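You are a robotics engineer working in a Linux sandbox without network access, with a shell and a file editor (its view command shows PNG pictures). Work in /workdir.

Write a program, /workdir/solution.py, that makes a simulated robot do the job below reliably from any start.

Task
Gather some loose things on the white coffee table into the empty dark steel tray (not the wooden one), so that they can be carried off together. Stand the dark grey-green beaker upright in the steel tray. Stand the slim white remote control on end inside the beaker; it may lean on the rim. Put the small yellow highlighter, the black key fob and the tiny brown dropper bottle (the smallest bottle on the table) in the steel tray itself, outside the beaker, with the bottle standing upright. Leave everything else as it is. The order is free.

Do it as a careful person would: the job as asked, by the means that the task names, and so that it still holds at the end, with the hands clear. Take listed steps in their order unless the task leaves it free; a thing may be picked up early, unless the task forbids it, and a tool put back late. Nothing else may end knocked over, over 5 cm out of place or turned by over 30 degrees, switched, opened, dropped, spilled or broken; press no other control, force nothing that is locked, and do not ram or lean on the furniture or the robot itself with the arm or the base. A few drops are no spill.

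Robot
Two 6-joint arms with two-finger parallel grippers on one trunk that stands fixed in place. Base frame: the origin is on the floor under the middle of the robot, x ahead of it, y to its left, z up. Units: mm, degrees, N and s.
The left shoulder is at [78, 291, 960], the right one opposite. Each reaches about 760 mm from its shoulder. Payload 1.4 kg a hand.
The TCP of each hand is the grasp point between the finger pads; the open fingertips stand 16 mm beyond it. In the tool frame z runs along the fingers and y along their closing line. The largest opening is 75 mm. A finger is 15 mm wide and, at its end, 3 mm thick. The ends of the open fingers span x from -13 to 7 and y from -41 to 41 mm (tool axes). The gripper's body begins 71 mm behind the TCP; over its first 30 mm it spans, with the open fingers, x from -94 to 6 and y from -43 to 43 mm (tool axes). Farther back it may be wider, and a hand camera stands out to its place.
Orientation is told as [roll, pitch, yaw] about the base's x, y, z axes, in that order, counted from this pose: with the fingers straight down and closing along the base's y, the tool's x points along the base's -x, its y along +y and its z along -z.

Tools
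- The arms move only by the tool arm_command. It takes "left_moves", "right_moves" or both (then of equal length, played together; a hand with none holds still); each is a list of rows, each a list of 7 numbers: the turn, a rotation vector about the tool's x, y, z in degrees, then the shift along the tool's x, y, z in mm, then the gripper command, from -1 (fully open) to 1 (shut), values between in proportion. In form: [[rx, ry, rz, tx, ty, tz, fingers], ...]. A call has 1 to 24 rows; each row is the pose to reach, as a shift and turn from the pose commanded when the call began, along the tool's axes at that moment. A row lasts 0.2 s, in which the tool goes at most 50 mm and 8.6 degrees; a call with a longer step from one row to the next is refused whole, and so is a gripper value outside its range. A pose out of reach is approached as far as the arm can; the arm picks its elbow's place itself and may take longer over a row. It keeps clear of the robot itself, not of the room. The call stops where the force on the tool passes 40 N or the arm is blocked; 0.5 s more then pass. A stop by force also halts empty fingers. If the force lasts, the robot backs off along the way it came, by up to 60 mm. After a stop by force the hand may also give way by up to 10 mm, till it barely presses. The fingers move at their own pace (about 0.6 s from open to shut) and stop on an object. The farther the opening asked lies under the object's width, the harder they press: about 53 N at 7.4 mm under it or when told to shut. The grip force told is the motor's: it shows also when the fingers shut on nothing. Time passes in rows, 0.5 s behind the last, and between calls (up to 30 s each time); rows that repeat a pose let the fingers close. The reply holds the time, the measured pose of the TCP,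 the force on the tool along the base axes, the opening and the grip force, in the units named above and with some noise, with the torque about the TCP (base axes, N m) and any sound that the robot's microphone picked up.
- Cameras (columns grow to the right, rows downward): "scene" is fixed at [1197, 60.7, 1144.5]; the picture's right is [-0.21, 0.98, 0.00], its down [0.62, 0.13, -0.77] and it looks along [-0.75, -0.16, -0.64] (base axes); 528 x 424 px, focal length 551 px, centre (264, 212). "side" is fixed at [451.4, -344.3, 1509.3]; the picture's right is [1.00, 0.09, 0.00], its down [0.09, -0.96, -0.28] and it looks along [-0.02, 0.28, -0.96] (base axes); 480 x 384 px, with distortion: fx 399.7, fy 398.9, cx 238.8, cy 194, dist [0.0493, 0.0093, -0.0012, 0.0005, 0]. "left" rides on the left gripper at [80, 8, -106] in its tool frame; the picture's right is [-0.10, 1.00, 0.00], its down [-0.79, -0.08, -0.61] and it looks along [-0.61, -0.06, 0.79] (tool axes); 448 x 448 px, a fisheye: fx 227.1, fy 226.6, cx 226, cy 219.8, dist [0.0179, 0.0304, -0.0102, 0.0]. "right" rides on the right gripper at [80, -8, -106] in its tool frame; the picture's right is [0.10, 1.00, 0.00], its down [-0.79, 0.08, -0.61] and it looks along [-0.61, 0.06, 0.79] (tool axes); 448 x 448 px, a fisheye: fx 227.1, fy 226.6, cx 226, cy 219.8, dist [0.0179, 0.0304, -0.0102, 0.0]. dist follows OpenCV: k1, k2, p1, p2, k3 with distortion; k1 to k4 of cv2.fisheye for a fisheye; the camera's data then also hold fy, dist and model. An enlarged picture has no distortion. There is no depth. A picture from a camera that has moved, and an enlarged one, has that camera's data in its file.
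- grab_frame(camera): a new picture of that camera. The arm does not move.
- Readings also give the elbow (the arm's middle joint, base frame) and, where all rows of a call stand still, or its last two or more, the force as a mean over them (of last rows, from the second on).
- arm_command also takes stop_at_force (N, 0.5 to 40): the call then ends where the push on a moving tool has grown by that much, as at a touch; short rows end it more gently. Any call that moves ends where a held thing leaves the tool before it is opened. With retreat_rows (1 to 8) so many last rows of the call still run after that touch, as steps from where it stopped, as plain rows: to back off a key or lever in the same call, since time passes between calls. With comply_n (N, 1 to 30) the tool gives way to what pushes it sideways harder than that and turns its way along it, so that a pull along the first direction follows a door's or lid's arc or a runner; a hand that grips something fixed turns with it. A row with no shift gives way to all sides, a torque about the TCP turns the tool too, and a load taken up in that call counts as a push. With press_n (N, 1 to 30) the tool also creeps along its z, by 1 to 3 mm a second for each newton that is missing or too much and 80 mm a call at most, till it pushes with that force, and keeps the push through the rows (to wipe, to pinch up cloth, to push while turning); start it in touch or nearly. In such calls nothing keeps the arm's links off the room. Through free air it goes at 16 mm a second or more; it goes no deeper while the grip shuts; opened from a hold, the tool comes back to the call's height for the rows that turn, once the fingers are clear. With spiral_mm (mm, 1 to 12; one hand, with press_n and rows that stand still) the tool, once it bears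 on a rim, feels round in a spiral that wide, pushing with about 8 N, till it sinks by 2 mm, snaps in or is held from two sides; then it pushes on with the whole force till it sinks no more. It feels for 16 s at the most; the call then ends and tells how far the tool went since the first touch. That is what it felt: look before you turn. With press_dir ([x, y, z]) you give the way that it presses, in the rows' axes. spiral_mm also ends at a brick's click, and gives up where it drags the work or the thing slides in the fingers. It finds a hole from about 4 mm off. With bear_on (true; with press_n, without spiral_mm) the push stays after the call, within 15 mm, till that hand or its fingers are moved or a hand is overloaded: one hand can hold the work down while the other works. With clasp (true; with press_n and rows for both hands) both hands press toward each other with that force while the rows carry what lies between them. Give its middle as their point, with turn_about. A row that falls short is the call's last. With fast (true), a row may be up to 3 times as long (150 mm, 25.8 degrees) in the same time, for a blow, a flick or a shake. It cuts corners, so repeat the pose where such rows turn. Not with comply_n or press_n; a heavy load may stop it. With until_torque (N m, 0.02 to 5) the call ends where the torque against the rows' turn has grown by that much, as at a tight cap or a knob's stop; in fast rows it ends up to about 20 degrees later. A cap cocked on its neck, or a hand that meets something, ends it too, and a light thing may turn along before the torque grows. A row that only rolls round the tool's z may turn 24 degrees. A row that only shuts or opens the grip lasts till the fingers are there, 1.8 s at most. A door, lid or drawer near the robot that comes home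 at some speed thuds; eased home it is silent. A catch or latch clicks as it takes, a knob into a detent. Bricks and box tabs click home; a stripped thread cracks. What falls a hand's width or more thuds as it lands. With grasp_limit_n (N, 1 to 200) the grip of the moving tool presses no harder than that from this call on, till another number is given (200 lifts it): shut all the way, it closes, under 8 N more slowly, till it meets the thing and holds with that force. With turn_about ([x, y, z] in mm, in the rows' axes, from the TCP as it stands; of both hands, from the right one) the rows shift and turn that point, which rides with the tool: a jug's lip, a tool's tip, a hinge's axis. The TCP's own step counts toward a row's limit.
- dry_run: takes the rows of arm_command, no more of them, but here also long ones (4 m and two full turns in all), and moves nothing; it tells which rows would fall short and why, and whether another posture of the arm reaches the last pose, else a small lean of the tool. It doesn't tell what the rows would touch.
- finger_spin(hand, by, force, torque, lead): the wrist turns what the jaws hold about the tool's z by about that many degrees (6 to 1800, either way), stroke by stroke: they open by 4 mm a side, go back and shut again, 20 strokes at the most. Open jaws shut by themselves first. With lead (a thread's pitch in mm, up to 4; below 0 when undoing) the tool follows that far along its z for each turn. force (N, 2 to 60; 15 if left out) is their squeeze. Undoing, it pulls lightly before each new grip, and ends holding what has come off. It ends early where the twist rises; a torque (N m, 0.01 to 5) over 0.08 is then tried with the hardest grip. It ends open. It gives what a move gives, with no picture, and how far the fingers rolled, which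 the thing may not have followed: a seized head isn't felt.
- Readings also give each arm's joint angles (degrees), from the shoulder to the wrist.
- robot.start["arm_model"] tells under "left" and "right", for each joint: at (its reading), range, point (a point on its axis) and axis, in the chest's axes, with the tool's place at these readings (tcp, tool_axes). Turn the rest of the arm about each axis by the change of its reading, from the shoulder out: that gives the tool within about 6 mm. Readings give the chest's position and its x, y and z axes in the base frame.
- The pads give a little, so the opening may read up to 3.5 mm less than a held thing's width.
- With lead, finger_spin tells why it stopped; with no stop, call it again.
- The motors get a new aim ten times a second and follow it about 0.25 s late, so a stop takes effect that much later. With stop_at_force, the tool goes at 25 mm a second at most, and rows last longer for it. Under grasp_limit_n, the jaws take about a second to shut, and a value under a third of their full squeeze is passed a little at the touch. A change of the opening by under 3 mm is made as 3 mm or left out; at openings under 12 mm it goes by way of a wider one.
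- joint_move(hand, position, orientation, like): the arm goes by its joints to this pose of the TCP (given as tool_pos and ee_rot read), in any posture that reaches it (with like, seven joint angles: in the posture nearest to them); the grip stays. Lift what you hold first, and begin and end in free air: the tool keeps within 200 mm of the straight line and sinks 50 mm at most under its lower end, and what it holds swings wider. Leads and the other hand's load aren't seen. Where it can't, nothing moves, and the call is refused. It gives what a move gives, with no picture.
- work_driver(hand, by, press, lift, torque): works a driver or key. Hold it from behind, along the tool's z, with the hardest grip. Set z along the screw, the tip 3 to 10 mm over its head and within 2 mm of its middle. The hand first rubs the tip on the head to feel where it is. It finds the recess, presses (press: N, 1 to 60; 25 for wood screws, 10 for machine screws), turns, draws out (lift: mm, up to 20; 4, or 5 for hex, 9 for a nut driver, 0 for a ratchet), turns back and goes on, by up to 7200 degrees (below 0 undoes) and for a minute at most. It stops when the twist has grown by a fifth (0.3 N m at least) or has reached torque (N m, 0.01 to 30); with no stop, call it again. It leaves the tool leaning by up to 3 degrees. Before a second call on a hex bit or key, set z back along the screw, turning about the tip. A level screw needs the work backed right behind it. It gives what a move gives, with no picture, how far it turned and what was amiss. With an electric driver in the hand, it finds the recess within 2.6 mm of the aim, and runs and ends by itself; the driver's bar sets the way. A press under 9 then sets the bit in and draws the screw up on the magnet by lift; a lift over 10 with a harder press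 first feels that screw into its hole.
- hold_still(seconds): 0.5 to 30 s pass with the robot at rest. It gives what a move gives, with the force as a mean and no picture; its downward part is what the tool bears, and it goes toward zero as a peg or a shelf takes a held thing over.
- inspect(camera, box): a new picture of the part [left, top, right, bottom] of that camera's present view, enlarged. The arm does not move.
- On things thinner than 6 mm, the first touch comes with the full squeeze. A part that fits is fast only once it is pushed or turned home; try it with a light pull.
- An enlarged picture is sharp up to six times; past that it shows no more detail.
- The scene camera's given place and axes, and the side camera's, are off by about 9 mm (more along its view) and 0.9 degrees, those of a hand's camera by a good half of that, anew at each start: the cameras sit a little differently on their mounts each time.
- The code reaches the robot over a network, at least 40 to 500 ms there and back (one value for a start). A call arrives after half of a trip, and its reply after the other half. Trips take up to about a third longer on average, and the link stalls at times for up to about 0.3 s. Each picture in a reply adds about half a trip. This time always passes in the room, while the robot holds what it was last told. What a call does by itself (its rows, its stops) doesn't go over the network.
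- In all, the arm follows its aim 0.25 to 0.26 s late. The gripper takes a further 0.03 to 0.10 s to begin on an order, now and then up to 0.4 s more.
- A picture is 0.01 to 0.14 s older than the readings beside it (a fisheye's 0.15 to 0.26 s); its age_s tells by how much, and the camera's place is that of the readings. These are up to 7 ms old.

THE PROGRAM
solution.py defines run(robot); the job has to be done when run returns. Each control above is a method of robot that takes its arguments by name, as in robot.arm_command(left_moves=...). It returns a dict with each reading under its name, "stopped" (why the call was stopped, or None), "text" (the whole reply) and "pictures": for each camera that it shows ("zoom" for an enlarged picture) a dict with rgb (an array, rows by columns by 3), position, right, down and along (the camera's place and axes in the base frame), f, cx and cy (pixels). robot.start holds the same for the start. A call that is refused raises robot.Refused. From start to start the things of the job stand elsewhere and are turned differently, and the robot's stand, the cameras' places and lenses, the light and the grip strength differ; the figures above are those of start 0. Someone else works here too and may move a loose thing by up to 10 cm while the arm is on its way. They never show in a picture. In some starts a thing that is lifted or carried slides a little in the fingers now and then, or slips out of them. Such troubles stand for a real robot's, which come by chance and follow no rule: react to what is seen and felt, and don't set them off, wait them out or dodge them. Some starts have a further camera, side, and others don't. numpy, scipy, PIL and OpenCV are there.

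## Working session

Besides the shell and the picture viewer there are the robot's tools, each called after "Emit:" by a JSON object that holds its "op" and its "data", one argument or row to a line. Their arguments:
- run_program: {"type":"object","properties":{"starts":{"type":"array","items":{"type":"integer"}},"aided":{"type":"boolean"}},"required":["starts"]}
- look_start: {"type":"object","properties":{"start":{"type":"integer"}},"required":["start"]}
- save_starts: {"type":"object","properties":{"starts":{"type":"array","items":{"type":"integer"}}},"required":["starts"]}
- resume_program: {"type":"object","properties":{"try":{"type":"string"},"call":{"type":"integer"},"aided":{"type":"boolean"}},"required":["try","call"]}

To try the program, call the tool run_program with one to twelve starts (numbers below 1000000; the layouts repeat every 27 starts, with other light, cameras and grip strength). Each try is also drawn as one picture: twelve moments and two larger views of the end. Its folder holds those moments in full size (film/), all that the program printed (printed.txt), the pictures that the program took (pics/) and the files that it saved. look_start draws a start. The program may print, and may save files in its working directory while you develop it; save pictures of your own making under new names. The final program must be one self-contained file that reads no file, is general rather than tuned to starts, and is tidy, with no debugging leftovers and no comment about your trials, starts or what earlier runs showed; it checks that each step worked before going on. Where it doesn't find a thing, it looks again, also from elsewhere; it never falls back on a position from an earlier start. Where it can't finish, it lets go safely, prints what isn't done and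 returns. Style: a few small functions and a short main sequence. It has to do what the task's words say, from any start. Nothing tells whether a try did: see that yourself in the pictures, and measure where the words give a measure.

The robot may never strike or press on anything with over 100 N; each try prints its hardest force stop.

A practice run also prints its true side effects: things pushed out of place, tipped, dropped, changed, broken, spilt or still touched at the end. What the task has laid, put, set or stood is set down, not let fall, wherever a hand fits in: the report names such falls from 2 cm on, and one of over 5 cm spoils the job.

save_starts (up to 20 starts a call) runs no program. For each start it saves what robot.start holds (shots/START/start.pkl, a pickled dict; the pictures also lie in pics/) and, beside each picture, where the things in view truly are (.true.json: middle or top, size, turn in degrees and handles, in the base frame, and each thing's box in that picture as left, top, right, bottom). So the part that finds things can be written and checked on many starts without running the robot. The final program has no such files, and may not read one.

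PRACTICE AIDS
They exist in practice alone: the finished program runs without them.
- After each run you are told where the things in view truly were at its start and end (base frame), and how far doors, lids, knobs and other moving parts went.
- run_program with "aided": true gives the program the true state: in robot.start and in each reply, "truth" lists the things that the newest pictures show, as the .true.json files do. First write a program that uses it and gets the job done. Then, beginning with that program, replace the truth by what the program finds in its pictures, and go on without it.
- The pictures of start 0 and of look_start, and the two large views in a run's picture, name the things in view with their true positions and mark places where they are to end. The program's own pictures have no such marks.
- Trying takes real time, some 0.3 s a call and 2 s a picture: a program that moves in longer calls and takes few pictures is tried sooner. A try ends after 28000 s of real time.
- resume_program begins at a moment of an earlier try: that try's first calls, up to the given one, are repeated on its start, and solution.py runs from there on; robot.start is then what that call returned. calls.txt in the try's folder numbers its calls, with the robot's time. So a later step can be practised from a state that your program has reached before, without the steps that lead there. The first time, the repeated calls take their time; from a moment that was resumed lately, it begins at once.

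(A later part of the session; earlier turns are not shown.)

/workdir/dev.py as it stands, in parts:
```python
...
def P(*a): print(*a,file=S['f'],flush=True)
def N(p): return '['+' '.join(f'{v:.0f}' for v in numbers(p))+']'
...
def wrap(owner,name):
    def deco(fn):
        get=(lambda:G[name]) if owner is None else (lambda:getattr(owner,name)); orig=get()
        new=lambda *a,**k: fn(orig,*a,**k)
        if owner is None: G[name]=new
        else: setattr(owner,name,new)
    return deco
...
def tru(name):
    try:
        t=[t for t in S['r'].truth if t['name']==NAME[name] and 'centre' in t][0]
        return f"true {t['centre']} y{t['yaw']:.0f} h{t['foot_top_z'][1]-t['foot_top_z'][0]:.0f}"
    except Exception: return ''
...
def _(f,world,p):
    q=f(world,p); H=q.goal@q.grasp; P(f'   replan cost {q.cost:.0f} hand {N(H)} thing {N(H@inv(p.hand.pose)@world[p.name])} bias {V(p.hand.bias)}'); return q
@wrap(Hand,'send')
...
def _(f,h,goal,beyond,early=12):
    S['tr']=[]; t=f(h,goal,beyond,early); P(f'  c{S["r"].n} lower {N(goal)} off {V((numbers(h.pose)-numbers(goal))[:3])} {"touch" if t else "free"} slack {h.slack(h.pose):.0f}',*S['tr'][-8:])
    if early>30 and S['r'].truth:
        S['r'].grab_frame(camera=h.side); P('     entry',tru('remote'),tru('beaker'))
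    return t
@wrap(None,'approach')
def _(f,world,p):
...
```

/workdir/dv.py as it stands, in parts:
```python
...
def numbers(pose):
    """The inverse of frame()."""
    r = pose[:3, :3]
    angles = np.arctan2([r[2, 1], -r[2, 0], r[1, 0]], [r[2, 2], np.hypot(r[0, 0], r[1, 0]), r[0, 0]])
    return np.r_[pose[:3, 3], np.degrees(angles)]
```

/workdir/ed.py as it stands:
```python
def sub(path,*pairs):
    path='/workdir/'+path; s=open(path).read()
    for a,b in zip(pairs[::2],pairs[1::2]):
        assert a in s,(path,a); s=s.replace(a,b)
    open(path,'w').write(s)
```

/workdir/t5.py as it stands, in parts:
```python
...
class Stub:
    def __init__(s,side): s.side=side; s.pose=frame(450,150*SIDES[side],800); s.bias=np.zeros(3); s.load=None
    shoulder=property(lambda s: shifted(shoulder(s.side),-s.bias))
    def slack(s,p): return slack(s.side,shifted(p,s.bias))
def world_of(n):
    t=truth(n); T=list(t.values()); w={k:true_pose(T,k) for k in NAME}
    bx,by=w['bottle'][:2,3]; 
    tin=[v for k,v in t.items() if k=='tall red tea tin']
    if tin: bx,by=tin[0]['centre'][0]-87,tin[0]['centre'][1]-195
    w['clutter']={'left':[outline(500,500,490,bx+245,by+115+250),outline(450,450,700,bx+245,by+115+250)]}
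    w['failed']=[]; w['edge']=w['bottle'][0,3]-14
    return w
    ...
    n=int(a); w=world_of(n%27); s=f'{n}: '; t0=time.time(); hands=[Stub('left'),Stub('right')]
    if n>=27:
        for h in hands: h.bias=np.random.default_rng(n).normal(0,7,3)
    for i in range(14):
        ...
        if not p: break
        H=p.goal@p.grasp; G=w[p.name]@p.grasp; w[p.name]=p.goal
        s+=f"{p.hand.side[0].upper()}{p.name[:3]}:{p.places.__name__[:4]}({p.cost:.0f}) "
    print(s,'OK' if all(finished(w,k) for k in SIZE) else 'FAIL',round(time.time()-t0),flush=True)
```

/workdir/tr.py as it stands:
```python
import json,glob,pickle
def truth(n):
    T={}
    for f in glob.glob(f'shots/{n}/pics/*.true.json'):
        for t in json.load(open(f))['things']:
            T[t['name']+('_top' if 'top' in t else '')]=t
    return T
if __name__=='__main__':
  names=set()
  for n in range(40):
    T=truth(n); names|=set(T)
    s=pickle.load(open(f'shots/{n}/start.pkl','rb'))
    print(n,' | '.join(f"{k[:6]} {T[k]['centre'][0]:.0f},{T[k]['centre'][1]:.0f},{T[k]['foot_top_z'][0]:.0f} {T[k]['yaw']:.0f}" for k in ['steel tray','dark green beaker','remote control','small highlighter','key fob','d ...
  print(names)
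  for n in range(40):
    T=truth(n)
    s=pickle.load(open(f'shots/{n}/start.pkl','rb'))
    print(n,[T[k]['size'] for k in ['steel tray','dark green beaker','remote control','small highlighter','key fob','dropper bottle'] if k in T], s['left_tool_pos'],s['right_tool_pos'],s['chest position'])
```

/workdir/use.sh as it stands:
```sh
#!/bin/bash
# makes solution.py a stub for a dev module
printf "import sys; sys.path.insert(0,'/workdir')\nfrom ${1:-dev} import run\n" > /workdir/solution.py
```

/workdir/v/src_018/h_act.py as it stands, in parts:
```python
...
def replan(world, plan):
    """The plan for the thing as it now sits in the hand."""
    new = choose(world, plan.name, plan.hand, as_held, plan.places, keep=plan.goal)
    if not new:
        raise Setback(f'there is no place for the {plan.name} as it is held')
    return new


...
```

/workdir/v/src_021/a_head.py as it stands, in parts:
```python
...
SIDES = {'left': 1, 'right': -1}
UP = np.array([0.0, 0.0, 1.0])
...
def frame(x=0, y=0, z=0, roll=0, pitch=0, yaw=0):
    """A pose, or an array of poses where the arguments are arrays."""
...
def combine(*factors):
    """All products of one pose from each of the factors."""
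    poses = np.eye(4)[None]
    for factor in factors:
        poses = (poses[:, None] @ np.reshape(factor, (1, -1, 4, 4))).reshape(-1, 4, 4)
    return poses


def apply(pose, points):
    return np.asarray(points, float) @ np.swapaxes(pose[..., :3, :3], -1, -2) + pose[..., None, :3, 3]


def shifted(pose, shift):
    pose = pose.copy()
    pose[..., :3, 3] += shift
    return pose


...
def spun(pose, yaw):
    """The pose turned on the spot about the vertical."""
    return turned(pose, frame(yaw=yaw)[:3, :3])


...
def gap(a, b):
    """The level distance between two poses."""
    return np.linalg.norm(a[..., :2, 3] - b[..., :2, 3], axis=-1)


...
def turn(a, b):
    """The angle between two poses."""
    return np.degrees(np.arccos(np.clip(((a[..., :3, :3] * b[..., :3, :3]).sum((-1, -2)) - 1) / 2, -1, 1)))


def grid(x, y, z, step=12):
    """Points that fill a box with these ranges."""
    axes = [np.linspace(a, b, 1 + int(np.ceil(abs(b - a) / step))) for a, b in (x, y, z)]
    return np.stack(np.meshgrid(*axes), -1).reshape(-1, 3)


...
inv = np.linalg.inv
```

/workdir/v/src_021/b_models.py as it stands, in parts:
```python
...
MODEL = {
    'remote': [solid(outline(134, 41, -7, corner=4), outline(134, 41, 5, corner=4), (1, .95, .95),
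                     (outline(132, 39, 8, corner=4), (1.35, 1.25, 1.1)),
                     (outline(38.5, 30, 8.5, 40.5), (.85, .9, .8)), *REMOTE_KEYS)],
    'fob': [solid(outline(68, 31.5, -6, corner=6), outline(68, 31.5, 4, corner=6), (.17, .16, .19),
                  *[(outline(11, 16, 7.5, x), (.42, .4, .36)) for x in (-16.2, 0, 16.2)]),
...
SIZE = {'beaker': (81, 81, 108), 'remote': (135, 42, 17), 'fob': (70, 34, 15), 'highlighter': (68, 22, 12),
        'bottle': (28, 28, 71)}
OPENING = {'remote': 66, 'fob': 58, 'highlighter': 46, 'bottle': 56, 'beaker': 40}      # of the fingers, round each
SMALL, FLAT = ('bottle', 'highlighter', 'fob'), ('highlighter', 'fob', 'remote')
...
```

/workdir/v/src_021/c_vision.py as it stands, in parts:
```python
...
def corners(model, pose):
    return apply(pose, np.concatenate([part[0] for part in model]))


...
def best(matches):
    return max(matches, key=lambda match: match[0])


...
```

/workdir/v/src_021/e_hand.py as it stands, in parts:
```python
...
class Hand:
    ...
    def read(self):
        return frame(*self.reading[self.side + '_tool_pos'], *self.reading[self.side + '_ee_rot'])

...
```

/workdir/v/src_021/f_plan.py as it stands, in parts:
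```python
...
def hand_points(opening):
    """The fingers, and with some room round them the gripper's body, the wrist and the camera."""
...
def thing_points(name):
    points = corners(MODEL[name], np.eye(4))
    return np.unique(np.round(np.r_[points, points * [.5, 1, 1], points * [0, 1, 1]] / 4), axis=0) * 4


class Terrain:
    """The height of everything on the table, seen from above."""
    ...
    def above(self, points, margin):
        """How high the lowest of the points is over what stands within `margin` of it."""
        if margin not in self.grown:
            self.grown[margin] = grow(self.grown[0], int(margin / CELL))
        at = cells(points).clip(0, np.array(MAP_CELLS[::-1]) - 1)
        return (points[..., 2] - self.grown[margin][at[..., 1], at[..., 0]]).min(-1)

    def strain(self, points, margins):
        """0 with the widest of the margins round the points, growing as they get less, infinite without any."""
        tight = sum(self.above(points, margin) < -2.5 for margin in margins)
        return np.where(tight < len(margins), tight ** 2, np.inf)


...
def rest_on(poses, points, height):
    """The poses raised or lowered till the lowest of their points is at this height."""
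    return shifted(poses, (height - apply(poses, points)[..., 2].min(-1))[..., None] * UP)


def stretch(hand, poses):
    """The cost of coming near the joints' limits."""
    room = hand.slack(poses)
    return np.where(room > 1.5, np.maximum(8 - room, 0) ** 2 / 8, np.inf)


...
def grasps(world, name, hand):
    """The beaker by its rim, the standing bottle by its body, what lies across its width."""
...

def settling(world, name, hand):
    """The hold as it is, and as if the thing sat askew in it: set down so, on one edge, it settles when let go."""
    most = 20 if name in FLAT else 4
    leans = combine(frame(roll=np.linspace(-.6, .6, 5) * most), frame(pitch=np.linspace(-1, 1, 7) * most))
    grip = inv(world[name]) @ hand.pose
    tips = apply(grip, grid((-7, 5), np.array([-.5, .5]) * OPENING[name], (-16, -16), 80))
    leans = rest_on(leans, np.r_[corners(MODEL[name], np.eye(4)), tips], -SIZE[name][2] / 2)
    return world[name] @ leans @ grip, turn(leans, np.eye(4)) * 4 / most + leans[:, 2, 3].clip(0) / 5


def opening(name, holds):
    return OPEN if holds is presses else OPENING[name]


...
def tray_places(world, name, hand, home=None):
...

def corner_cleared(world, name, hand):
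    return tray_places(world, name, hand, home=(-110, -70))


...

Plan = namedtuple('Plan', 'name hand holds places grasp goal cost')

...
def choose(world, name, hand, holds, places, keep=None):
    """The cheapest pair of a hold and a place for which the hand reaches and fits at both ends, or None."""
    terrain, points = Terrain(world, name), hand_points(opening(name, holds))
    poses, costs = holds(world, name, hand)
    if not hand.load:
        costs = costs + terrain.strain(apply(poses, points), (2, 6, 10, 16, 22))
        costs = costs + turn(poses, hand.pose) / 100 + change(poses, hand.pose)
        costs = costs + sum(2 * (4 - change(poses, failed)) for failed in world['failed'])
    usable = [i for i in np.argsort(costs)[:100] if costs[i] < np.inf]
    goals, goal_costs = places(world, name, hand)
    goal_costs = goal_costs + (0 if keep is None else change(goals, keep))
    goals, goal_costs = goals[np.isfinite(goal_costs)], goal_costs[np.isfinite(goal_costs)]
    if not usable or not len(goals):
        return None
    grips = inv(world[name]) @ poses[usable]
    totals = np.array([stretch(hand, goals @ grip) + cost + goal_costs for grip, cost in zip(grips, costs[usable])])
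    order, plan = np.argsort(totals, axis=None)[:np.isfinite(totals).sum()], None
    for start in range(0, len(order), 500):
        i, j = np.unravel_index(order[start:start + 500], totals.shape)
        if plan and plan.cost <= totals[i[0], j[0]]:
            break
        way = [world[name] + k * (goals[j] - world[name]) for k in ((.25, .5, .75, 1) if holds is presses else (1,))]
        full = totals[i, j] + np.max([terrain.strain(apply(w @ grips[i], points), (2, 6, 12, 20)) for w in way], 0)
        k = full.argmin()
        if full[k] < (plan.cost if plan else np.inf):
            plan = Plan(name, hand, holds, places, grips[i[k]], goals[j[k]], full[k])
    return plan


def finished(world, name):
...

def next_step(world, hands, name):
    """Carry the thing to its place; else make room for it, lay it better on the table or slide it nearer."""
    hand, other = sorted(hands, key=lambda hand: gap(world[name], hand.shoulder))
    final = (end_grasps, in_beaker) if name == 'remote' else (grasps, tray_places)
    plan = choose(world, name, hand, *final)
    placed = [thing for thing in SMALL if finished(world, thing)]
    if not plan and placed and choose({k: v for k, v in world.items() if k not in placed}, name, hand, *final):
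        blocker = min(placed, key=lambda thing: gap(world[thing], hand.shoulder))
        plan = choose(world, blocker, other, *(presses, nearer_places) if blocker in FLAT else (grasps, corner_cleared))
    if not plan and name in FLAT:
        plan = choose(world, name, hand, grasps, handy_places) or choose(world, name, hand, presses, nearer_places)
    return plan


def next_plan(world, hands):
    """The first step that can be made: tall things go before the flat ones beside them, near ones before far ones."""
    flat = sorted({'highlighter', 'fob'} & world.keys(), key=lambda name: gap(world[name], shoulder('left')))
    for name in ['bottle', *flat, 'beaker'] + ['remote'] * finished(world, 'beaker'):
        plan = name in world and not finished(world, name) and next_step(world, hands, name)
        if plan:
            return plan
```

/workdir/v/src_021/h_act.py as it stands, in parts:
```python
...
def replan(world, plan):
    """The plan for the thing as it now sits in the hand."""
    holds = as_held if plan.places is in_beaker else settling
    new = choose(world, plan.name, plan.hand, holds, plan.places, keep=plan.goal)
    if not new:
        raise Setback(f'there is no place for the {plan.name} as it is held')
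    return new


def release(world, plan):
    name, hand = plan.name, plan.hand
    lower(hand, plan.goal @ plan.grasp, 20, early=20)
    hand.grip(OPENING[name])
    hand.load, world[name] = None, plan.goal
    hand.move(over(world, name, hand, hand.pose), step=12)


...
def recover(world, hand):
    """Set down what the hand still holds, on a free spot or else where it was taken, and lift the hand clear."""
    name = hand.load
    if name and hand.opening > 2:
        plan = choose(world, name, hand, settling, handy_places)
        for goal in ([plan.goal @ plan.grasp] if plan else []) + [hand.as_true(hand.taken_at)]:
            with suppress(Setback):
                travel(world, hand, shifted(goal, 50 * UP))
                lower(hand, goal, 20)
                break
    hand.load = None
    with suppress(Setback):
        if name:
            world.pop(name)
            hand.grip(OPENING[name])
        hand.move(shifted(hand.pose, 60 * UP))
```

View /workdir/v/a.jpg

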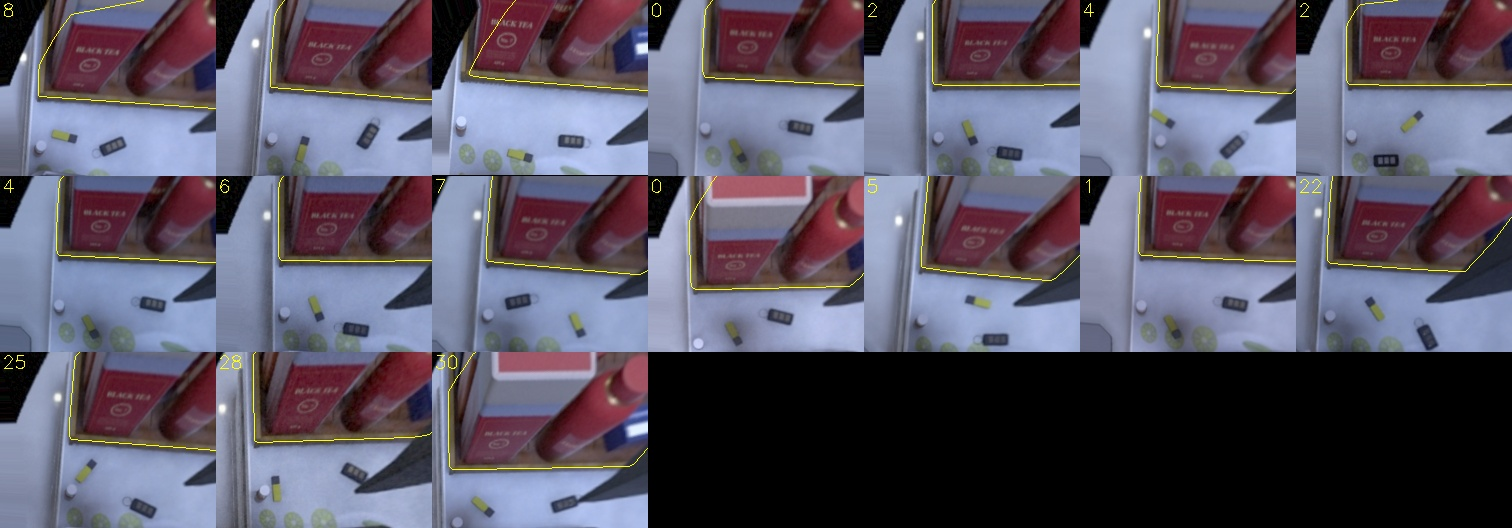

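```bash
cd /workdir && python3 - <<'E'
from ed import sub
s=open('src/f_plan.py').read()
a=s.index('def settling('); b=s.index('def opening(')
s=s[:a]+'''def askew(name, grips, held):
    """The grips as they are, and as if the thing sat askew in them: set down so, on one edge, it settles when let go."""
    most, steps = 20 if name in FLAT else 4, np.linspace(-1, 1, 7)
    leans = combine(frame(roll=.6 * most * steps), frame(pitch=most * steps)) if held else frame(pitch=most * steps[1::2])
    low, tips = -SIZE[name][2] / 2, grid((-7, 5), np.array([-.5, .5]) * OPENING[name], (-16, -16), 80)
    poses = combine(rest_on(leans, corners(MODEL[name], np.eye(4)), low), grips)
    lift = (low - apply(poses, tips)[..., 2].min(-1)).clip(0)
    return shifted(poses, lift[:, None] * UP), np.repeat(turn(leans, np.eye(4)) * 4 / most, len(grips)) + lift / 3


'''+s[b:]
open('src/f_plan.py','w').write(s)
sub('src/f_plan.py',"'name hand holds places grasp goal cost'","'name hand holds places grasp goal end cost'",
'''    grips = inv(world[name]) @ poses[usable]
    totals = np.array([stretch(hand, goals @ grip) + cost + goal_costs for grip, cost in zip(grips, costs[usable])])
''','''    grasped = inv(world[name]) @ poses[usable]
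    grips, extra = (grasped, 0) if places in (in_beaker, nearer_places) else askew(name, grasped, hand.load)
    costs = np.resize(costs[usable], len(grips)) + extra
    totals = np.array([stretch(hand, goals @ grip) + cost + goal_costs for grip, cost in zip(grips, costs)])
''',
'grips[i[k]], goals[j[k]], full[k])','grasped[i[k] % len(usable)], goals[j[k]],\n                        goals[j[k]] @ grips[i[k]], full[k])')
s=open('src/f_plan.py').read()
a=s.index('def next_step('); b=s.index('def next_plan(')
s=s[:a]+'''def make_room(world, hand, other):
    """Have the other hand move on what lies in the part of the tray that this hand reaches best."""
    for name in sorted((name for name in SMALL if finished(world, name)), key=lambda n: gap(world[n], hand.shoulder)):
        plan = choose(world, name, other, grasps, corner_cleared) or \\
            name in FLAT and choose(world, name, other, presses, nearer_places)
        if plan:
            return plan


def next_step(world, hands, name):
    """Carry the thing to its place; else lay it better on the table, make room for it or slide it nearer."""
    hand, other = sorted(hands, key=lambda hand: gap(world[name], hand.shoulder))
    final = (end_grasps, in_beaker) if name == 'remote' else (grasps, tray_places)
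    plan = choose(world, name, hand, *final)
    if plan:
        return plan
    better = choose(world, name, hand, grasps, handy_places)
    if not better:
        return name in FLAT and choose(world, name, hand, presses, nearer_places)
    return better if choose({**world, name: better.goal}, name, hand, *final) else make_room(world, hand, other)


'''+s[b:]
open('src/f_plan.py','w').write(s)
s=open('src/h_act.py').read()
s=s.replace('plan.goal @ plan.grasp','plan.end')
s=s.replace('''    holds = as_held if plan.places is in_beaker else settling
    new = choose(world, plan.name, plan.hand, holds, plan.places, keep=plan.goal)''','''    new = choose(world, plan.name, plan.hand, as_held, plan.places, keep=plan.goal)''').replace('hand, settling,','hand, as_held,')
open('src/h_act.py','w').write(s)
s=open('dev.py').read().replace('q.goal@q.grasp','q.end').replace('p.goal@p.grasp','p.end'); open('dev.py','w').write(s)
s=open('t5.py').read().replace('s.load=None','s.load=None').replace("H=p.goal@p.grasp; G=w[p.name]@p.grasp; w[p.name]=p.goal","""w[p.name]=p.goal
        if n>=27:
            w[p.name]=spun(shifted(p.goal,rng.normal(0,3,3)*[1,1,0]),rng.normal(0,20 if p.holds is presses else 3))""").replace("    if n>=27:\n        for h","    rng=np.random.default_rng(n+1)\n    if n>=27:\n        for h")
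open('t5.py','w').write(s)
E
(python3 t5.py 37 64 91 118 44 71 98 125 27 54 81 28 55 82 > v/o1.txt &  python3 t5.py 35 62 89 39 66 93 40 67 43 70 48 75 50 77 > v/o2.txt; wait); cat v/o1.txt v/o2.txt
```

```text
37: Lbot:tray(20) Rbot:corn(6) Lhig:tray(27) Lfob:near(42) Rhig:corn(18) Lfob:tray(33) Rbea:tray(7) Rrem:in_b(11)  OK 4
64: Lbot:tray(16) Rbot:corn(5) Lhig:tray(19) Lfob:near(16) Rhig:corn(13) Lfob:tray(23) Rbea:tray(7) Rrem:in_b(11)  OK 4
91: Lbot:tray(16) Rbot:corn(5) Lhig:tray(19) Lfob:near(19) Rhig:corn(15) Lfob:tray(37) Rbea:tray(7) Rrem:in_b(11)  OK 4
118: Lbot:tray(13) Rbot:corn(5) Lhig:tray(14) Lfob:near(8) Lfob:tray(46) Rbea:tray(7) Rrem:in_b(11)  OK 3
44: Lbot:tray(10) Lhig:tray(19) Lfob:near(39) Rbot:corn(5) Lfob:tray(12) Rbea:tray(7) Rrem:hand(13) Rrem:in_b(7)  OK 4
71: Lbot:tray(10) Lhig:tray(15) Lfob:near(20) Rbot:corn(5) Lfob:tray(11) Rbea:tray(6) Rrem:in_b(15)  OK 3
98: Lbot:tray(10) Lhig:tray(17) Lfob:near(13) Lfob:hand(5) Rbot:corn(6) Lfob:tray(10) Rbea:tray(6) Rrem:in_b(10)  OK 5
125: Lbot:tray(10) Lhig:tray(18) Lfob:near(12) Rbot:corn(6) Lfob:tray(46) Rbea:tray(6) Rrem:in_b(10)  OK 3
27: Lbot:tray(10) Lhig:tray(36) Lfob:near(12) Lfob:tray(38) Rbea:tray(6) Rrem:in_b(5)  OK 2
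54: Lbot:tray(9) Lhig:tray(30) Lfob:near(9) Lfob:hand(7) Lfob:tray(54) Rbea:tray(6) Rrem:in_b(5)  OK 3
81: Lbot:tray(10) Lhig:tray(38) Lfob:near(29) Rbot:corn(5) Lfob:tray(13) Rbea:tray(6) Rrem:in_b(5)  OK 4
28: Lbot:tray(7) Lfob:tray(17) Lhig:tray(18) Rbea:tray(5) Rrem:in_b(4)  OK 2
55: Lbot:tray(9) Lfob:tray(21) Lhig:tray(39) Rbea:tray(5) Rrem:in_b(5)  OK 1
82: Lbot:tray(8) Lfob:tray(18) Lhig:tray(24) Rbea:tray(5) Rrem:in_b(4)  OK 1
35: Lbot:tray(9) Lfob:tray(18) Lhig:tray(19) Rbea:tray(7) Rrem:hand(7) Rrem:in_b(5)  OK 2
62: Lbot:tray(9) Lfob:tray(26) Lhig:tray(29) Rbea:tray(7) Rrem:hand(7) Rrem:in_b(5)  OK 2
89: Lbot:tray(9) Lfob:tray(20) Lhig:tray(22) Rbea:tray(7) Rrem:hand(7) Rrem:in_b(5)  OK 2
39: Lbot:tray(9) Lhig:tray(34) Lfob:tray(27) Rbea:tray(6) Rrem:hand(12) Rrem:in_b(5)  OK 1
66: Lbot:tray(9) Lhig:tray(63) Lfob:near(12) Lfob:tray(19) Rbea:tray(7) Rrem:hand(13) Rrem:in_b(6)  OK 2
93: Lbot:tray(9) Lhig:tray(48) Lfob:tray(26) Rbea:tray(6) Rrem:hand(13) Rrem:in_b(5)  OK 2
40: Lbot:tray(7) Lfob:tray(7) Lhig:near(8) Lhig:tray(9) Rbea:tray(6) Rrem:in_b(5)  OK 3
67: Lbot:tray(7) Lfob:tray(7) Lhig:near(8) Lhig:tray(10) Rbea:tray(6) Rrem:in_b(5)  OK 3
43: Lbot:tray(8) Lhig:tray(31) Lfob:near(9) Lfob:tray(31) Rbea:tray(7) Rrem:hand(8) Rrem:in_b(5)  OK 3
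70: Lbot:tray(8) Lhig:tray(30) Lfob:near(9) Lfob:tray(27) Rbea:tray(6) Rrem:hand(8) Rrem:in_b(5)  OK 2
48: Lbot:tray(6) Lhig:tray(20) Lfob:tray(31) Rbea:tray(5) Rrem:in_b(5)  OK 2
75: Lbot:tray(6) Lhig:tray(20) Lfob:tray(30) Rbea:tray(5) Rrem:in_b(5)  OK 2
50: Lbot:tray(7) Lhig:tray(14) Lfob:near(8) Lfob:tray(20) Rbea:tray(5) Rrem:hand(8) Rrem:in_b(5)  OK 3
77: Lbot:tray(6) Lhig:tray(12) Lfob:near(8) Lfob:tray(18) Rbea:tray(5) Rrem:hand(8) Rrem:in_b(5)  OK 3
```

```bash
cd /workdir && cat > t32.py <<'E'
from t5 import *
def parts(w,p):
    T=Terrain(w,p.name); pts=hand_points(opening(p.name,p.holds)); G=w[p.name]@p.grasp; h=p.hand
    def mg(P): 
        return max([0]+[m for m in (2,4,6,10,16,22,32) if T.above(P,m)>-2.5])
    return f"g[m{mg(apply(G,pts))} s{h.slack(G):.0f} p{numbers(G)[4]:.0f} r{numbers(G)[3]:.0f}] e[m{mg(apply(p.end,pts))} s{h.slack(p.end):.0f} p{numbers(p.end)[4]:.0f} t{mg(apply(p.goal,thing_points(p.name)))} lean{turn(p.end@inv(p.grasp),p.goal):.0f}]"
for a in sys.argv[1:]:
    n=int(a); w=world_of(n%27); s=f'{n}: '; hands=[Stub('left'),Stub('right')]
    rng=np.random.default_rng(n+1)
    for h in hands: h.bias=np.random.default_rng(n).normal(0,7,3)
    for i in range(14):
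        p=next_plan(w,hands)
        if not p or p.name=='beaker': break
        if p.cost>22: s+=f"\n   {p.hand.side[0].upper()}{p.name[:3]}:{p.places.__name__[:4]}({p.cost:.0f}) "+parts(w,p)
        w[p.name]=spun(shifted(p.goal,rng.normal(0,3,3)*[1,1,0]),rng.normal(0,20 if p.holds is presses else 3))
    print(s,flush=True)
E
python3 t32.py 66 93 54 27 118 125 55 43 48 44 91
```

```text
66: 
   Lhig:tray(63) g[m2 s2 p5 r-8] e[m2 s7 p-8 t4 lean13]
93: 
   Lhig:tray(48) g[m2 s2 p5 r-8] e[m2 s8 p5 t16 lean0]
   Lfob:tray(26) g[m22 s2 p-44 r-11] e[m22 s3 p-44 t22 lean0]
54: 
   Lhig:tray(30) g[m6 s24 p-20 r9] e[m6 s3 p-33 t22 lean13]
   Lfob:tray(54) g[m10 s13 p-49 r-12] e[m4 s2 p-36 t6 lean13]
27: 
   Lhig:tray(36) g[m6 s23 p-20 r9] e[m6 s8 p-33 t10 lean13]
   Lfob:tray(38) g[m32 s16 p-49 r-12] e[m22 s5 p-36 t4 lean13]
118: 
   Lfob:tray(46) g[m6 s19 p-35 r10] e[m10 s2 p-48 t4 lean13]
125: 
   Lfob:tray(46) g[m6 s8 p-0 r8] e[m4 s2 p13 t10 lean13]
55: 
   Lhig:tray(39) g[m22 s2 p-30 r9] e[m6 s11 p-30 t4 lean0]
43: 
   Lhig:tray(31) g[m2 s11 p-5 r8] e[m22 s7 p-18 t32 lean13]
   Lfob:tray(31) g[m10 s20 p-25 r9] e[m16 s7 p-38 t10 lean13]
48: 
   Lfob:tray(31) g[m2 s5 p-35 r-10] e[m22 s18 p-35 t22 lean0]
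44: 
   Lfob:near(39) g[m32 s0 p-50 r0] e[m16 s16 p-50 t32 lean0]
91: 
   Lfob:tray(37) g[m10 s18 p-30 r0] e[m6 s3 p-43 t6 lean13]
```

```bash
cd /workdir && python3 - <<'E'
from ed import sub
s=open('src/f_plan.py').read()
a=s.index('def make_room('); b=s.index('def next_plan(')
s=s[:a]+'''def next_step(world, hands, name):
    """Carry the thing to its place, unless it pays to lay it better, slide it nearer or make room for it first."""
    hand, other = sorted(hands, key=lambda hand: gap(world[name], hand.shoulder))
    final = (end_grasps, in_beaker) if name == 'remote' else (grasps, tray_places)
    direct = choose(world, name, hand, *final)
    if direct and direct.cost < 20:
        return direct
    better = choose(world, name, hand, grasps, handy_places)
    nearer = name in FLAT and choose(world, name, hand, presses, nearer_places)
    room = [choose(world, thing, other, grasps, aside_places) for thing in SMALL if finished(world, thing)]
    ways = [direct] if direct else []
    for first in filter(None, [better, nearer, *room]):
        then = choose({**world, first.name: first.goal}, name, hand, *final)
        ways += [first._replace(cost=first.cost + 5 + then.cost)] if then else []
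    return min(filter(None, ways or (room if better else [nearer])), key=lambda plan: plan.cost, default=None)


'''+s[b:]
open('src/f_plan.py','w').write(s)
sub('src/f_plan.py','''def corner_cleared(world, name, hand):
    return tray_places(world, name, hand, home=(-110, -70))
''','''def aside_places(world, name, hand):
    """Places on this hand's side of the tray, out of the other hand's way."""
    goals, costs = tray_places(world, name, hand, home=(-110, 70 * SIDES[hand.side]))
    return goals, np.where(gap(goals, hand.shoulder) < gap(world[name], hand.shoulder) - 40, costs, np.inf)
''','''terrain.strain(apply(poses, points), (2, 6, 10, 16, 22))''','''terrain.strain(apply(poses, points))''','''terrain.strain(apply(w @ grips[i], points), (2, 6, 12, 20))''','''terrain.strain(apply(w @ grips[i], points))''','''def strain(self, points, margins):''','''def strain(self, points, margins=(2, 6, 10, 16, 22)):''')
E
(python3 t5.py 37 64 91 118 44 71 98 125 27 54 81 28 55 82 > v/o1.txt &  python3 t5.py 35 62 89 39 66 93 40 67 43 70 48 75 50 77 > v/o2.txt; wait); cat v/o1.txt v/o2.txt | sed -e 's/:tray//g'
```

```text
37: Lbot(20) Rbot:asid(41) Lhig(29) Lfob:near(42) Rbea(7) Rrem:in_b(11)  FAIL 13
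64: Lbot(16) Rbot:asid(34) Lhig(22) Lfob:near(16) Rhig:asid(53) Lfob(23) Rbea(7) Rrem:in_b(11)  OK 10
91: Lbot(16) Rbot:asid(31) Lhig(20) Lfob:near(19) Rhig:asid(57) Lfob(25) Rbea(7) Rrem:in_b(11)  OK 8
118: Lbot(13) Rbot:asid(26) Lhig(14) Lfob:near(57) Lfob(49) Rbea(7) Rrem:in_b(10)  OK 6
44: Lbot(10) Rbot:asid(20) Lhig(10) Lfob:near(77) Lfob(35) Rbea(7) Rrem:near(21) Rrem:in_b(10)  OK 8
71: Lbot(10) Lhig(18) Lfob:near(20) Rbot:asid(21) Lfob(11) Rbea(6) Rrem:in_b(15)  OK 6
98: Lbot(10) Lhig(18) Lfob:near(13) Rbot:asid(21) Lfob(12) Rbea(6) Rrem:in_b(10)  OK 7
125: Lbot(10) Rbot:asid(20) Lhig(10) Lfob:near(41) Lfob(28) Rbea(6) Rrem:in_b(10)  OK 8
27: Lbot(10) Lhig:near(28) Lhig(20) Lfob:near(66) Rbot:asid(20) Lfob(10) Rbea(6) Rrem:in_b(5)  OK 9
54: Lbot(9) Lhig:near(25) Lhig(16) Lfob:near(46) Rbot:asid(20) Lfob(8) Rbea(6) Rrem:in_b(5)  OK 8
81: Lbot(10) Lhig:near(31) Lhig(20) Lfob:near(80) Rbot:asid(22) Lfob(12) Rbea(6) Rrem:in_b(5)  OK 10
28: Lbot(7) Lfob(17) Lhig(24) Rbea(5) Rrem:in_b(4)  OK 4
55: Lbot(9) Lfob(22) Rbot:asid(36) Lhig(26) Rbea(5) Rrem:in_b(5)  OK 8
82: Lbot(8) Lfob(19) Lhig(21) Rbea(5) Rrem:in_b(4)  OK 3
35: Lbot(9) Lfob(19) Lhig(22) Rbea(7) Rrem:hand(16) Rrem:in_b(5)  OK 8
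62: Lbot(9) Rbot:asid(24) Lfob(14) Lhig(24) Rbea(7) Rrem:hand(17) Rrem:in_b(5)  OK 10
89: Lbot(9) Lfob(21) Lhig(22) Rbea(7) Rrem:hand(16) Rrem:in_b(5)  OK 10
39: Lbot(9) Lhig:near(27) Lhig(10) Rbot:asid(33) Lfob(20) Rbea(6) Rrem:hand(24) Rrem:in_b(5)  OK 9
66: Lbot(9) Lhig:near(32) Lhig(13) Lfob:near(54) Rbot:asid(21) Lfob(10) Rbea(7) Rrem:hand(26) Rrem:in_b(6)  OK 10
93: Lbot(9) Lhig:near(28) Lhig(17) Rbot:asid(32) Lfob(20) Rbea(6) Rrem:hand(24) Rrem:in_b(6)  OK 9
40: Lbot(7) Lfob(7) Lhig:near(35) Lhig(9) Rbea(6) Rrem:in_b(5)  OK 5
67: Lbot(7) Lfob(7) Lhig:near(41) Lhig(10) Rbea(6) Rrem:in_b(5)  OK 5
43: Lbot(8) Lhig(31) Lfob:near(47) Lfob:near(30) Lfob(20) Rbea(7) Rrem:hand(18) Rrem:in_b(5)  OK 9
70: Lbot(8) Lhig(30) Lfob:near(46) Lfob:near(27) Lfob(19) Rbea(6) Rrem:hand(18) Rrem:in_b(5)  OK 9
48: Lbot(6) Lhig(20) Lfob:near(20) Lfob(8) Rbea(5) Rrem:in_b(5)  OK 8
75: Lbot(6) Lhig(20) Lfob:near(20) Lfob(8) Rbea(5) Rrem:in_b(5)  OK 9
50: Lbot(7) Lhig(14) Lfob:near(38) Lfob(20) Rbea(5) Rrem:hand(18) Rrem:in_b(5)  OK 7
77: Lbot(6) Lhig(12) Lfob:near(37) Lfob(18) Rbea(5) Rrem:hand(18) Rrem:in_b(5)  OK 6
```

```bash
cd /workdir && cat > t33.py <<'E'
from t5 import *
def plot(w,hands,fn):
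    T=Terrain(w); im=((T.grown[0]-420)*3).clip(0,255).astype(np.uint8); im=im[250:560,130:400]; cv2.imwrite(fn,cv2.resize(im.T[::-1,::-1],None,fx=2,fy=2))
n=int(sys.argv[1]); w=world_of(n%27); hands=[Stub('left'),Stub('right')]
rng=np.random.default_rng(n+1)
for h in hands: h.bias=np.random.default_rng(n).normal(0,7,3)
print(h.bias,numbers(w['tray']))
for i in range(14):
    p=next_plan(w,hands)
    if not p or p.name=='beaker': break
    w[p.name]=spun(shifted(p.goal,rng.normal(0,3,3)*[1,1,0]),rng.normal(0,20 if p.holds is presses else 3)); print(p.name,p.places.__name__,numbers(w[p.name]))
plot(w,hands,'v/a.png')
R=hands[1]
for t in ('bottle','highlighter'):
    ps,c=grasps(w,t,R); c=c+Terrain(w,t).strain(apply(ps,hand_points(OPENING[t]))); g,gc=aside_places(w,t,R); print(t,np.isfinite(c).sum(),c.min(),np.isfinite(gc).sum(),gc.min(),choose(w,t,R,grasps,aside_places) is not None)
print(choose(w,'fob',hands[0],grasps,handy_places) is not None)
E
python3 t33.py 37
```

```text
[ 6.3 -3.2 -9.2] [ 608. -119.  473.    0.   -0.    2.]
bottle tray_places [464.8 -48.7 464.5   0.   -0.    4.6]
bottle aside_places [ 476.7 -184.1  464.5    0.    -0.   -10.7]
highlighter tray_places [491.4 -64.1 435.    0.   -0.  -55.3]
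fob nearer_places [428.2 167.2 432.5   0.   -0.  159.5]
bottle 142 0.0 0 inf False
highlighter 0 inf 115 7.16227766016838 False
True
```

View /workdir/v/a.png

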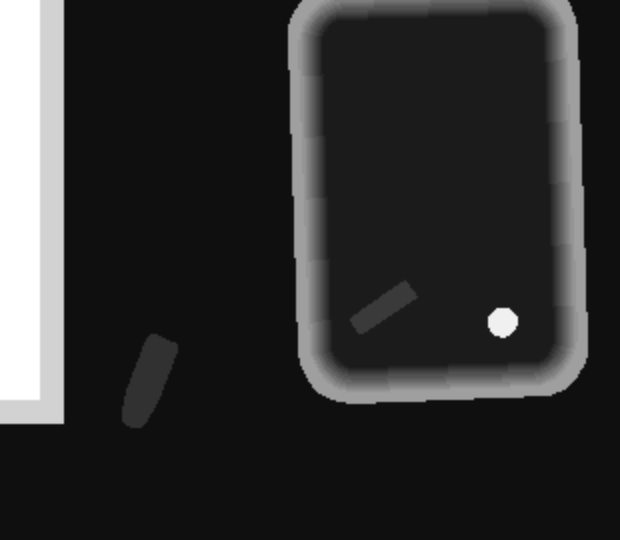

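```bash
cd /workdir && python3 - <<'E'
from ed import sub
sub('src/f_plan.py','''    room = [choose(world, thing, other, grasps, aside_places) for thing in SMALL if finished(world, thing)]
''','''    room = [choose(world, thing, other, grasps, aside_places)
            or thing in FLAT and choose(world, thing, other, presses, nearer_places)
            for thing in SMALL if finished(world, thing)]
''')
s=open('dev.py').read()
s=s.replace('''    if early>30 and S['r'].truth:''','''    spy()
    if early>30 and S['r'].truth:''')
s=s.replace('''@wrap(None,'approach')''','''def spy(name=None):
    if not S['r'].truth: return
    S['r'].grab_frame(camera='scene'); t=tru('tray')
    if t!=S.get('tray'): P('     TRAY',t)
    S['tray']=t
    if name: P('     now',tru(name))
@wrap(None,'slide')
def _(f,world,p):
    S['tr']=[]
    try: f(world,p)
    finally: P('   slid',N(p.goal),*S['tr'][-2:]); spy(p.name)
@wrap(None,'recover')
def _(f,world,h):
    P('   recover at',N(h.pose),'opening',h.opening); spy(h.load); f(world,h); spy()
@wrap(None,'approach')''').replace('max=900','max=1300')
open('dev.py','w').write(s)
E
python3 t5.py 37; ./use.sh
```

```text
37: Lbot:tray(20) Rbot:asid(41) Lhig:tray(29) Lfob:near(42) Rhig:near(47) Lfob:tray(33) Rbea:tray(7) Rrem:in_b(11)  OK 10
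```

Emit:
{"op": "run_program", "data": {
  "starts": [125,130,122,91],
  "aided": true
}}

```text
start 125: the program ran to its end; ended at 553 s after 437 calls; force stops 0; side effects: none; picture: runs/023_start125/film.png
truly, at the start (base frame, mm): dark green beaker middle [658.0, -367.0, 479.0], turned 168.0 degrees; steel tray top [590.0, -90.0, 427.0], turned -90.0 degrees; remote control middle [499.0, -353.0, 433.0], turned -87.0 degrees; tea cup top [658.0, -367.0, 430.0], turned 168.0 degrees; small highlighter middle [473.0, 206.0, 431.0], turned 52.0 degrees; key fob middle [617.0, 119.0, 432.0], turned 157.0 degrees; dropper bottle middle [430.0, 140.0, 459.0], turned -90.0 degrees; lid middle [430.0, 140.0, 488.0], turned -90.0 degrees; tall red tea tin lid middle [517.0, 335.0, 667.0], turned -92.0 degrees; tall red tea tin middle [517.0, 335.0, 569.0], turned -92.0 degrees; steel tray middle [590.0, -90.0, 449.0], turned -90.0 degrees; orange tea tin lid middle [514.0, 429.0, 630.0], turned -92.0 degrees; round red tea caddy lid middle [686.0, 324.0, 634.0], turned -90.0 degrees; orange tea tin middle [514.0, 429.0, 548.0], turned -92.0 degrees; round red tea caddy middle [686.0, 324.0, 548.0], turned -90.0 degrees; slim red tea caddy lid middle [639.0, 412.0, 614.0], turned -90.0 degrees
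truly, at the end (base frame, mm): dark green beaker middle [639.0, -124.0, 483.0], turned 168.0 degrees; steel tray top [590.0, -90.0, 427.0], turned -90.0 degrees; remote control middle [644.0, -122.0, 501.0], turned 11.0 degrees; tea cup top [639.0, -124.0, 434.0], turned 168.0 degrees; small highlighter middle [567.0, -74.0, 435.0], turned -42.0 degrees; key fob middle [469.0, -75.0, 436.0], turned 136.0 degrees; dropper bottle middle [436.0, -162.0, 463.0], turned -91.0 degrees; tall red tea tin lid middle [517.0, 335.0, 667.0], turned -92.0 degrees; lid middle [436.0, -162.0, 492.0], turned -91.0 degrees; tall red tea tin middle [517.0, 335.0, 569.0], turned -92.0 degrees; steel tray middle [590.0, -90.0, 449.0], turned -90.0 degrees; round red tea caddy lid middle [686.0, 324.0, 634.0], turned -90.0 degrees; orange tea tin lid middle [514.0, 429.0, 630.0], turned -92.0 degrees; round red tea caddy middle [686.0, 324.0, 548.0], turned -90.0 degrees; slim red tea caddy lid middle [639.0, 412.0, 614.0], turned -90.0 degrees
Everything is in the tray.

start 130: the program ran to its end; ended at 543 s after 400 calls; force stops 0; side effects: none; picture: runs/023_start130/film.png
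truly, at the start (base frame, mm): dark green beaker middle [615.0, -319.0, 479.0], turned 22.0 degrees; steel tray top [495.0, 18.0, 427.0], turned 90.0 degrees; remote control middle [378.0, -308.0, 433.0], turned -101.0 degrees; tea cup top [615.0, -319.0, 430.0], turned 22.0 degrees; small highlighter middle [410.0, 234.0, 431.0], turned -44.0 degrees; key fob middle [641.0, 231.0, 432.0], turned 14.0 degrees; dropper bottle middle [330.0, 190.0, 459.0], turned -90.0 degrees; lid middle [330.0, 190.0, 488.0], turned -90.0 degrees; tall red tea tin lid middle [417.0, 385.0, 667.0], turned -92.0 degrees; steel tray middle [495.0, 18.0, 449.0], turned 90.0 degrees; tall red tea tin middle [417.0, 385.0, 569.0], turned -92.0 degrees; round red tea caddy lid middle [586.0, 374.0, 634.0], turned -90.0 degrees; round red tea caddy middle [586.0, 374.0, 548.0], turned -90.0 degrees; orange tea tin lid middle [414.0, 479.0, 630.0], turned -92.0 degrees; orange tea tin middle [414.0, 479.0, 548.0], turned -92.0 degrees; slim red tea caddy middle [539.0, 462.0, 537.0], turned -90.0 degrees
truly, at the end (base frame, mm): dark green beaker middle [569.0, -2.0, 483.0], turned 83.0 degrees; steel tray top [495.0, 18.0, 427.0], turned 90.0 degrees; remote control middle [575.0, 1.0, 501.0], turned -162.0 degrees; tea cup top [569.0, -2.0, 434.0], turned 83.0 degrees; small highlighter middle [370.0, 20.0, 435.0], turned 59.0 degrees; key fob middle [468.0, -11.0, 436.0], turned -20.0 degrees; dropper bottle middle [492.0, 83.0, 463.0], turned -89.0 degrees; tall red tea tin lid middle [417.0, 385.0, 667.0], turned -92.0 degrees; lid middle [492.0, 83.0, 492.0], turned -89.0 degrees; tall red tea tin middle [417.0, 385.0, 569.0], turned -92.0 degrees; round red tea caddy lid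 middle [586.0, 374.0, 634.0], turned -90.0 degrees; orange tea tin lid middle [414.0, 479.0, 630.0], turned -92.0 degrees; steel tray middle [495.0, 18.0, 449.0], turned 90.0 degrees; slim red tea caddy lid middle [539.0, 462.0, 614.0], turned -90.0 degrees; round red tea caddy middle [586.0, 374.0, 548.0], turned -90.0 degrees; orange tea tin middle [414.0, 479.0, 548.0], turned -92.0 degrees
the fob did not come to rest as it should
Everything is in the tray.

start 122: the program ran to its end; ended at 599 s after 393 calls; force stops 0; side effects: none; picture: runs/023_start122/film.png
truly, at the start (base frame, mm): dark green beaker middle [651.0, -245.0, 479.0], turned 156.0 degrees; steel tray top [490.0, -40.0, 427.0], turned -90.0 degrees; remote control middle [504.0, -289.0, 433.0], turned 136.0 degrees; tea cup top [651.0, -245.0, 430.0], turned 156.0 degrees; small highlighter middle [454.0, 222.0, 431.0], turned 126.0 degrees; key fob middle [588.0, 161.0, 432.0], turned 118.0 degrees; dropper bottle middle [330.0, 190.0, 459.0], turned -90.0 degrees; tall red tea tin lid middle [417.0, 385.0, 667.0], turned -92.0 degrees; lid middle [330.0, 190.0, 488.0], turned -90.0 degrees; tall red tea tin middle [417.0, 385.0, 569.0], turned -92.0 degrees; round red tea caddy lid middle [586.0, 374.0, 634.0], turned -90.0 degrees; orange tea tin lid middle [414.0, 479.0, 630.0], turned -92.0 degrees; steel tray middle [490.0, -40.0, 449.0], turned -90.0 degrees; round red tea caddy middle [586.0, 374.0, 548.0], turned -90.0 degrees; slim red tea caddy lid middle [539.0, 461.0, 614.0], turned -90.0 degrees; orange tea tin middle [414.0, 479.0, 548.0], turned -92.0 degrees
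truly, at the end (base frame, mm): dark green beaker middle [562.0, -60.0, 483.0], turned -140.0 degrees; steel tray top [490.0, -40.0, 427.0], turned -90.0 degrees; remote control middle [566.0, -59.0, 501.0], turned -163.0 degrees; tea cup top [562.0, -60.0, 434.0], turned -140.0 degrees; small highlighter middle [387.0, -22.0, 435.0], turned 20.0 degrees; key fob middle [385.0, 26.0, 436.0], turned -162.0 degrees; dropper bottle middle [486.0, 23.0, 463.0], turned -91.0 degrees; tall red tea tin lid middle [417.0, 385.0, 667.0], turned -92.0 degrees; orange tea tin lid middle [414.0, 479.0, 630.0], turned -92.0 degrees; tall red tea tin middle [417.0, 385.0, 569.0], turned -92.0 degrees; round red tea caddy lid middle [586.0, 374.0, 634.0], turned -90.0 degrees; slim red tea caddy lid middle [539.0, 461.0, 614.0], turned -90.0 degrees; orange tea tin middle [414.0, 479.0, 548.0], turned -92.0 degrees; lid middle [486.0, 23.0, 492.0], turned -91.0 degrees; round red tea caddy middle [586.0, 374.0, 548.0], turned -90.0 degrees; slim red tea caddy middle [539.0, 461.0, 537.0], turned -90.0 degrees
Everything is in the tray.

start 91: the program ran to its end; ended at 767 s after 624 calls; force stops 0; side effects: none; picture: runs/023_start91/film.png
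truly, at the start (base frame, mm): dark green beaker middle [543.0, -451.0, 479.0], turned 116.0 degrees; steel tray top [608.0, -119.0, 427.0], turned 92.0 degrees; remote control middle [429.0, -389.0, 433.0], turned 100.0 degrees; tea cup top [543.0, -451.0, 430.0], turned 116.0 degrees; small highlighter middle [463.0, 97.0, 431.0], turned -62.0 degrees; key fob middle [618.0, 161.0, 432.0], turned 169.0 degrees; dropper bottle middle [380.0, 140.0, 459.0], turned -90.0 degrees; lid middle [380.0, 140.0, 488.0], turned -90.0 degrees; tall red tea tin lid middle [467.0, 335.0, 667.0], turned -92.0 degrees; tall red tea tin middle [467.0, 335.0, 569.0], turned -92.0 degrees; round red tea caddy lid middle [636.0, 324.0, 634.0], turned -90.0 degrees; orange tea tin lid middle [464.0, 429.0, 630.0], turned -92.0 degrees; steel tray middle [608.0, -119.0, 449.0], turned 92.0 degrees; round red tea caddy middle [636.0, 324.0, 548.0], turned -90.0 degrees; slim red tea caddy lid middle [589.0, 411.0, 614.0], turned -90.0 degrees; orange tea tin middle [464.0, 429.0, 548.0], turned -92.0 degrees
truly, at the end (base frame, mm): dark green beaker middle [646.0, -162.0, 483.0], turned 179.0 degrees; steel tray top [606.0, -116.0, 427.0], turned 91.0 degrees; remote control middle [651.0, -159.0, 501.0], turned -165.0 degrees; tea cup top [646.0, -162.0, 434.0], turned 179.0 degrees; small highlighter middle [495.0, -168.0, 435.0], turned 20.0 degrees; key fob middle [513.0, -60.0, 436.0], turned 161.0 degrees; dropper bottle middle [512.0, -120.0, 463.0], turned 77.0 degrees; tall red tea tin lid middle [467.0, 335.0, 667.0], turned -92.0 degrees; orange tea tin lid middle [464.0, 429.0, 630.0], turned -92.0 degrees; tall red tea tin middle [467.0, 335.0, 569.0], turned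 -92.0 degrees; round red tea caddy lid middle [636.0, 324.0, 634.0], turned -90.0 degrees; lid middle [512.0, -120.0, 492.0], turned 77.0 degrees; slim red tea caddy lid middle [589.0, 411.0, 614.0], turned -90.0 degrees; orange tea tin middle [464.0, 429.0, 548.0], turned -92.0 degrees; round red tea caddy middle [636.0, 324.0, 548.0], turned -90.0 degrees; steel tray middle [606.0, -116.0, 449.0], turned 91.0 degrees
there is no place for the bottle as it is held
there is no place for the bottle as it is held
there is no place for the highlighter as it is held
the beaker is not where it was
Everything is in the tray.
```

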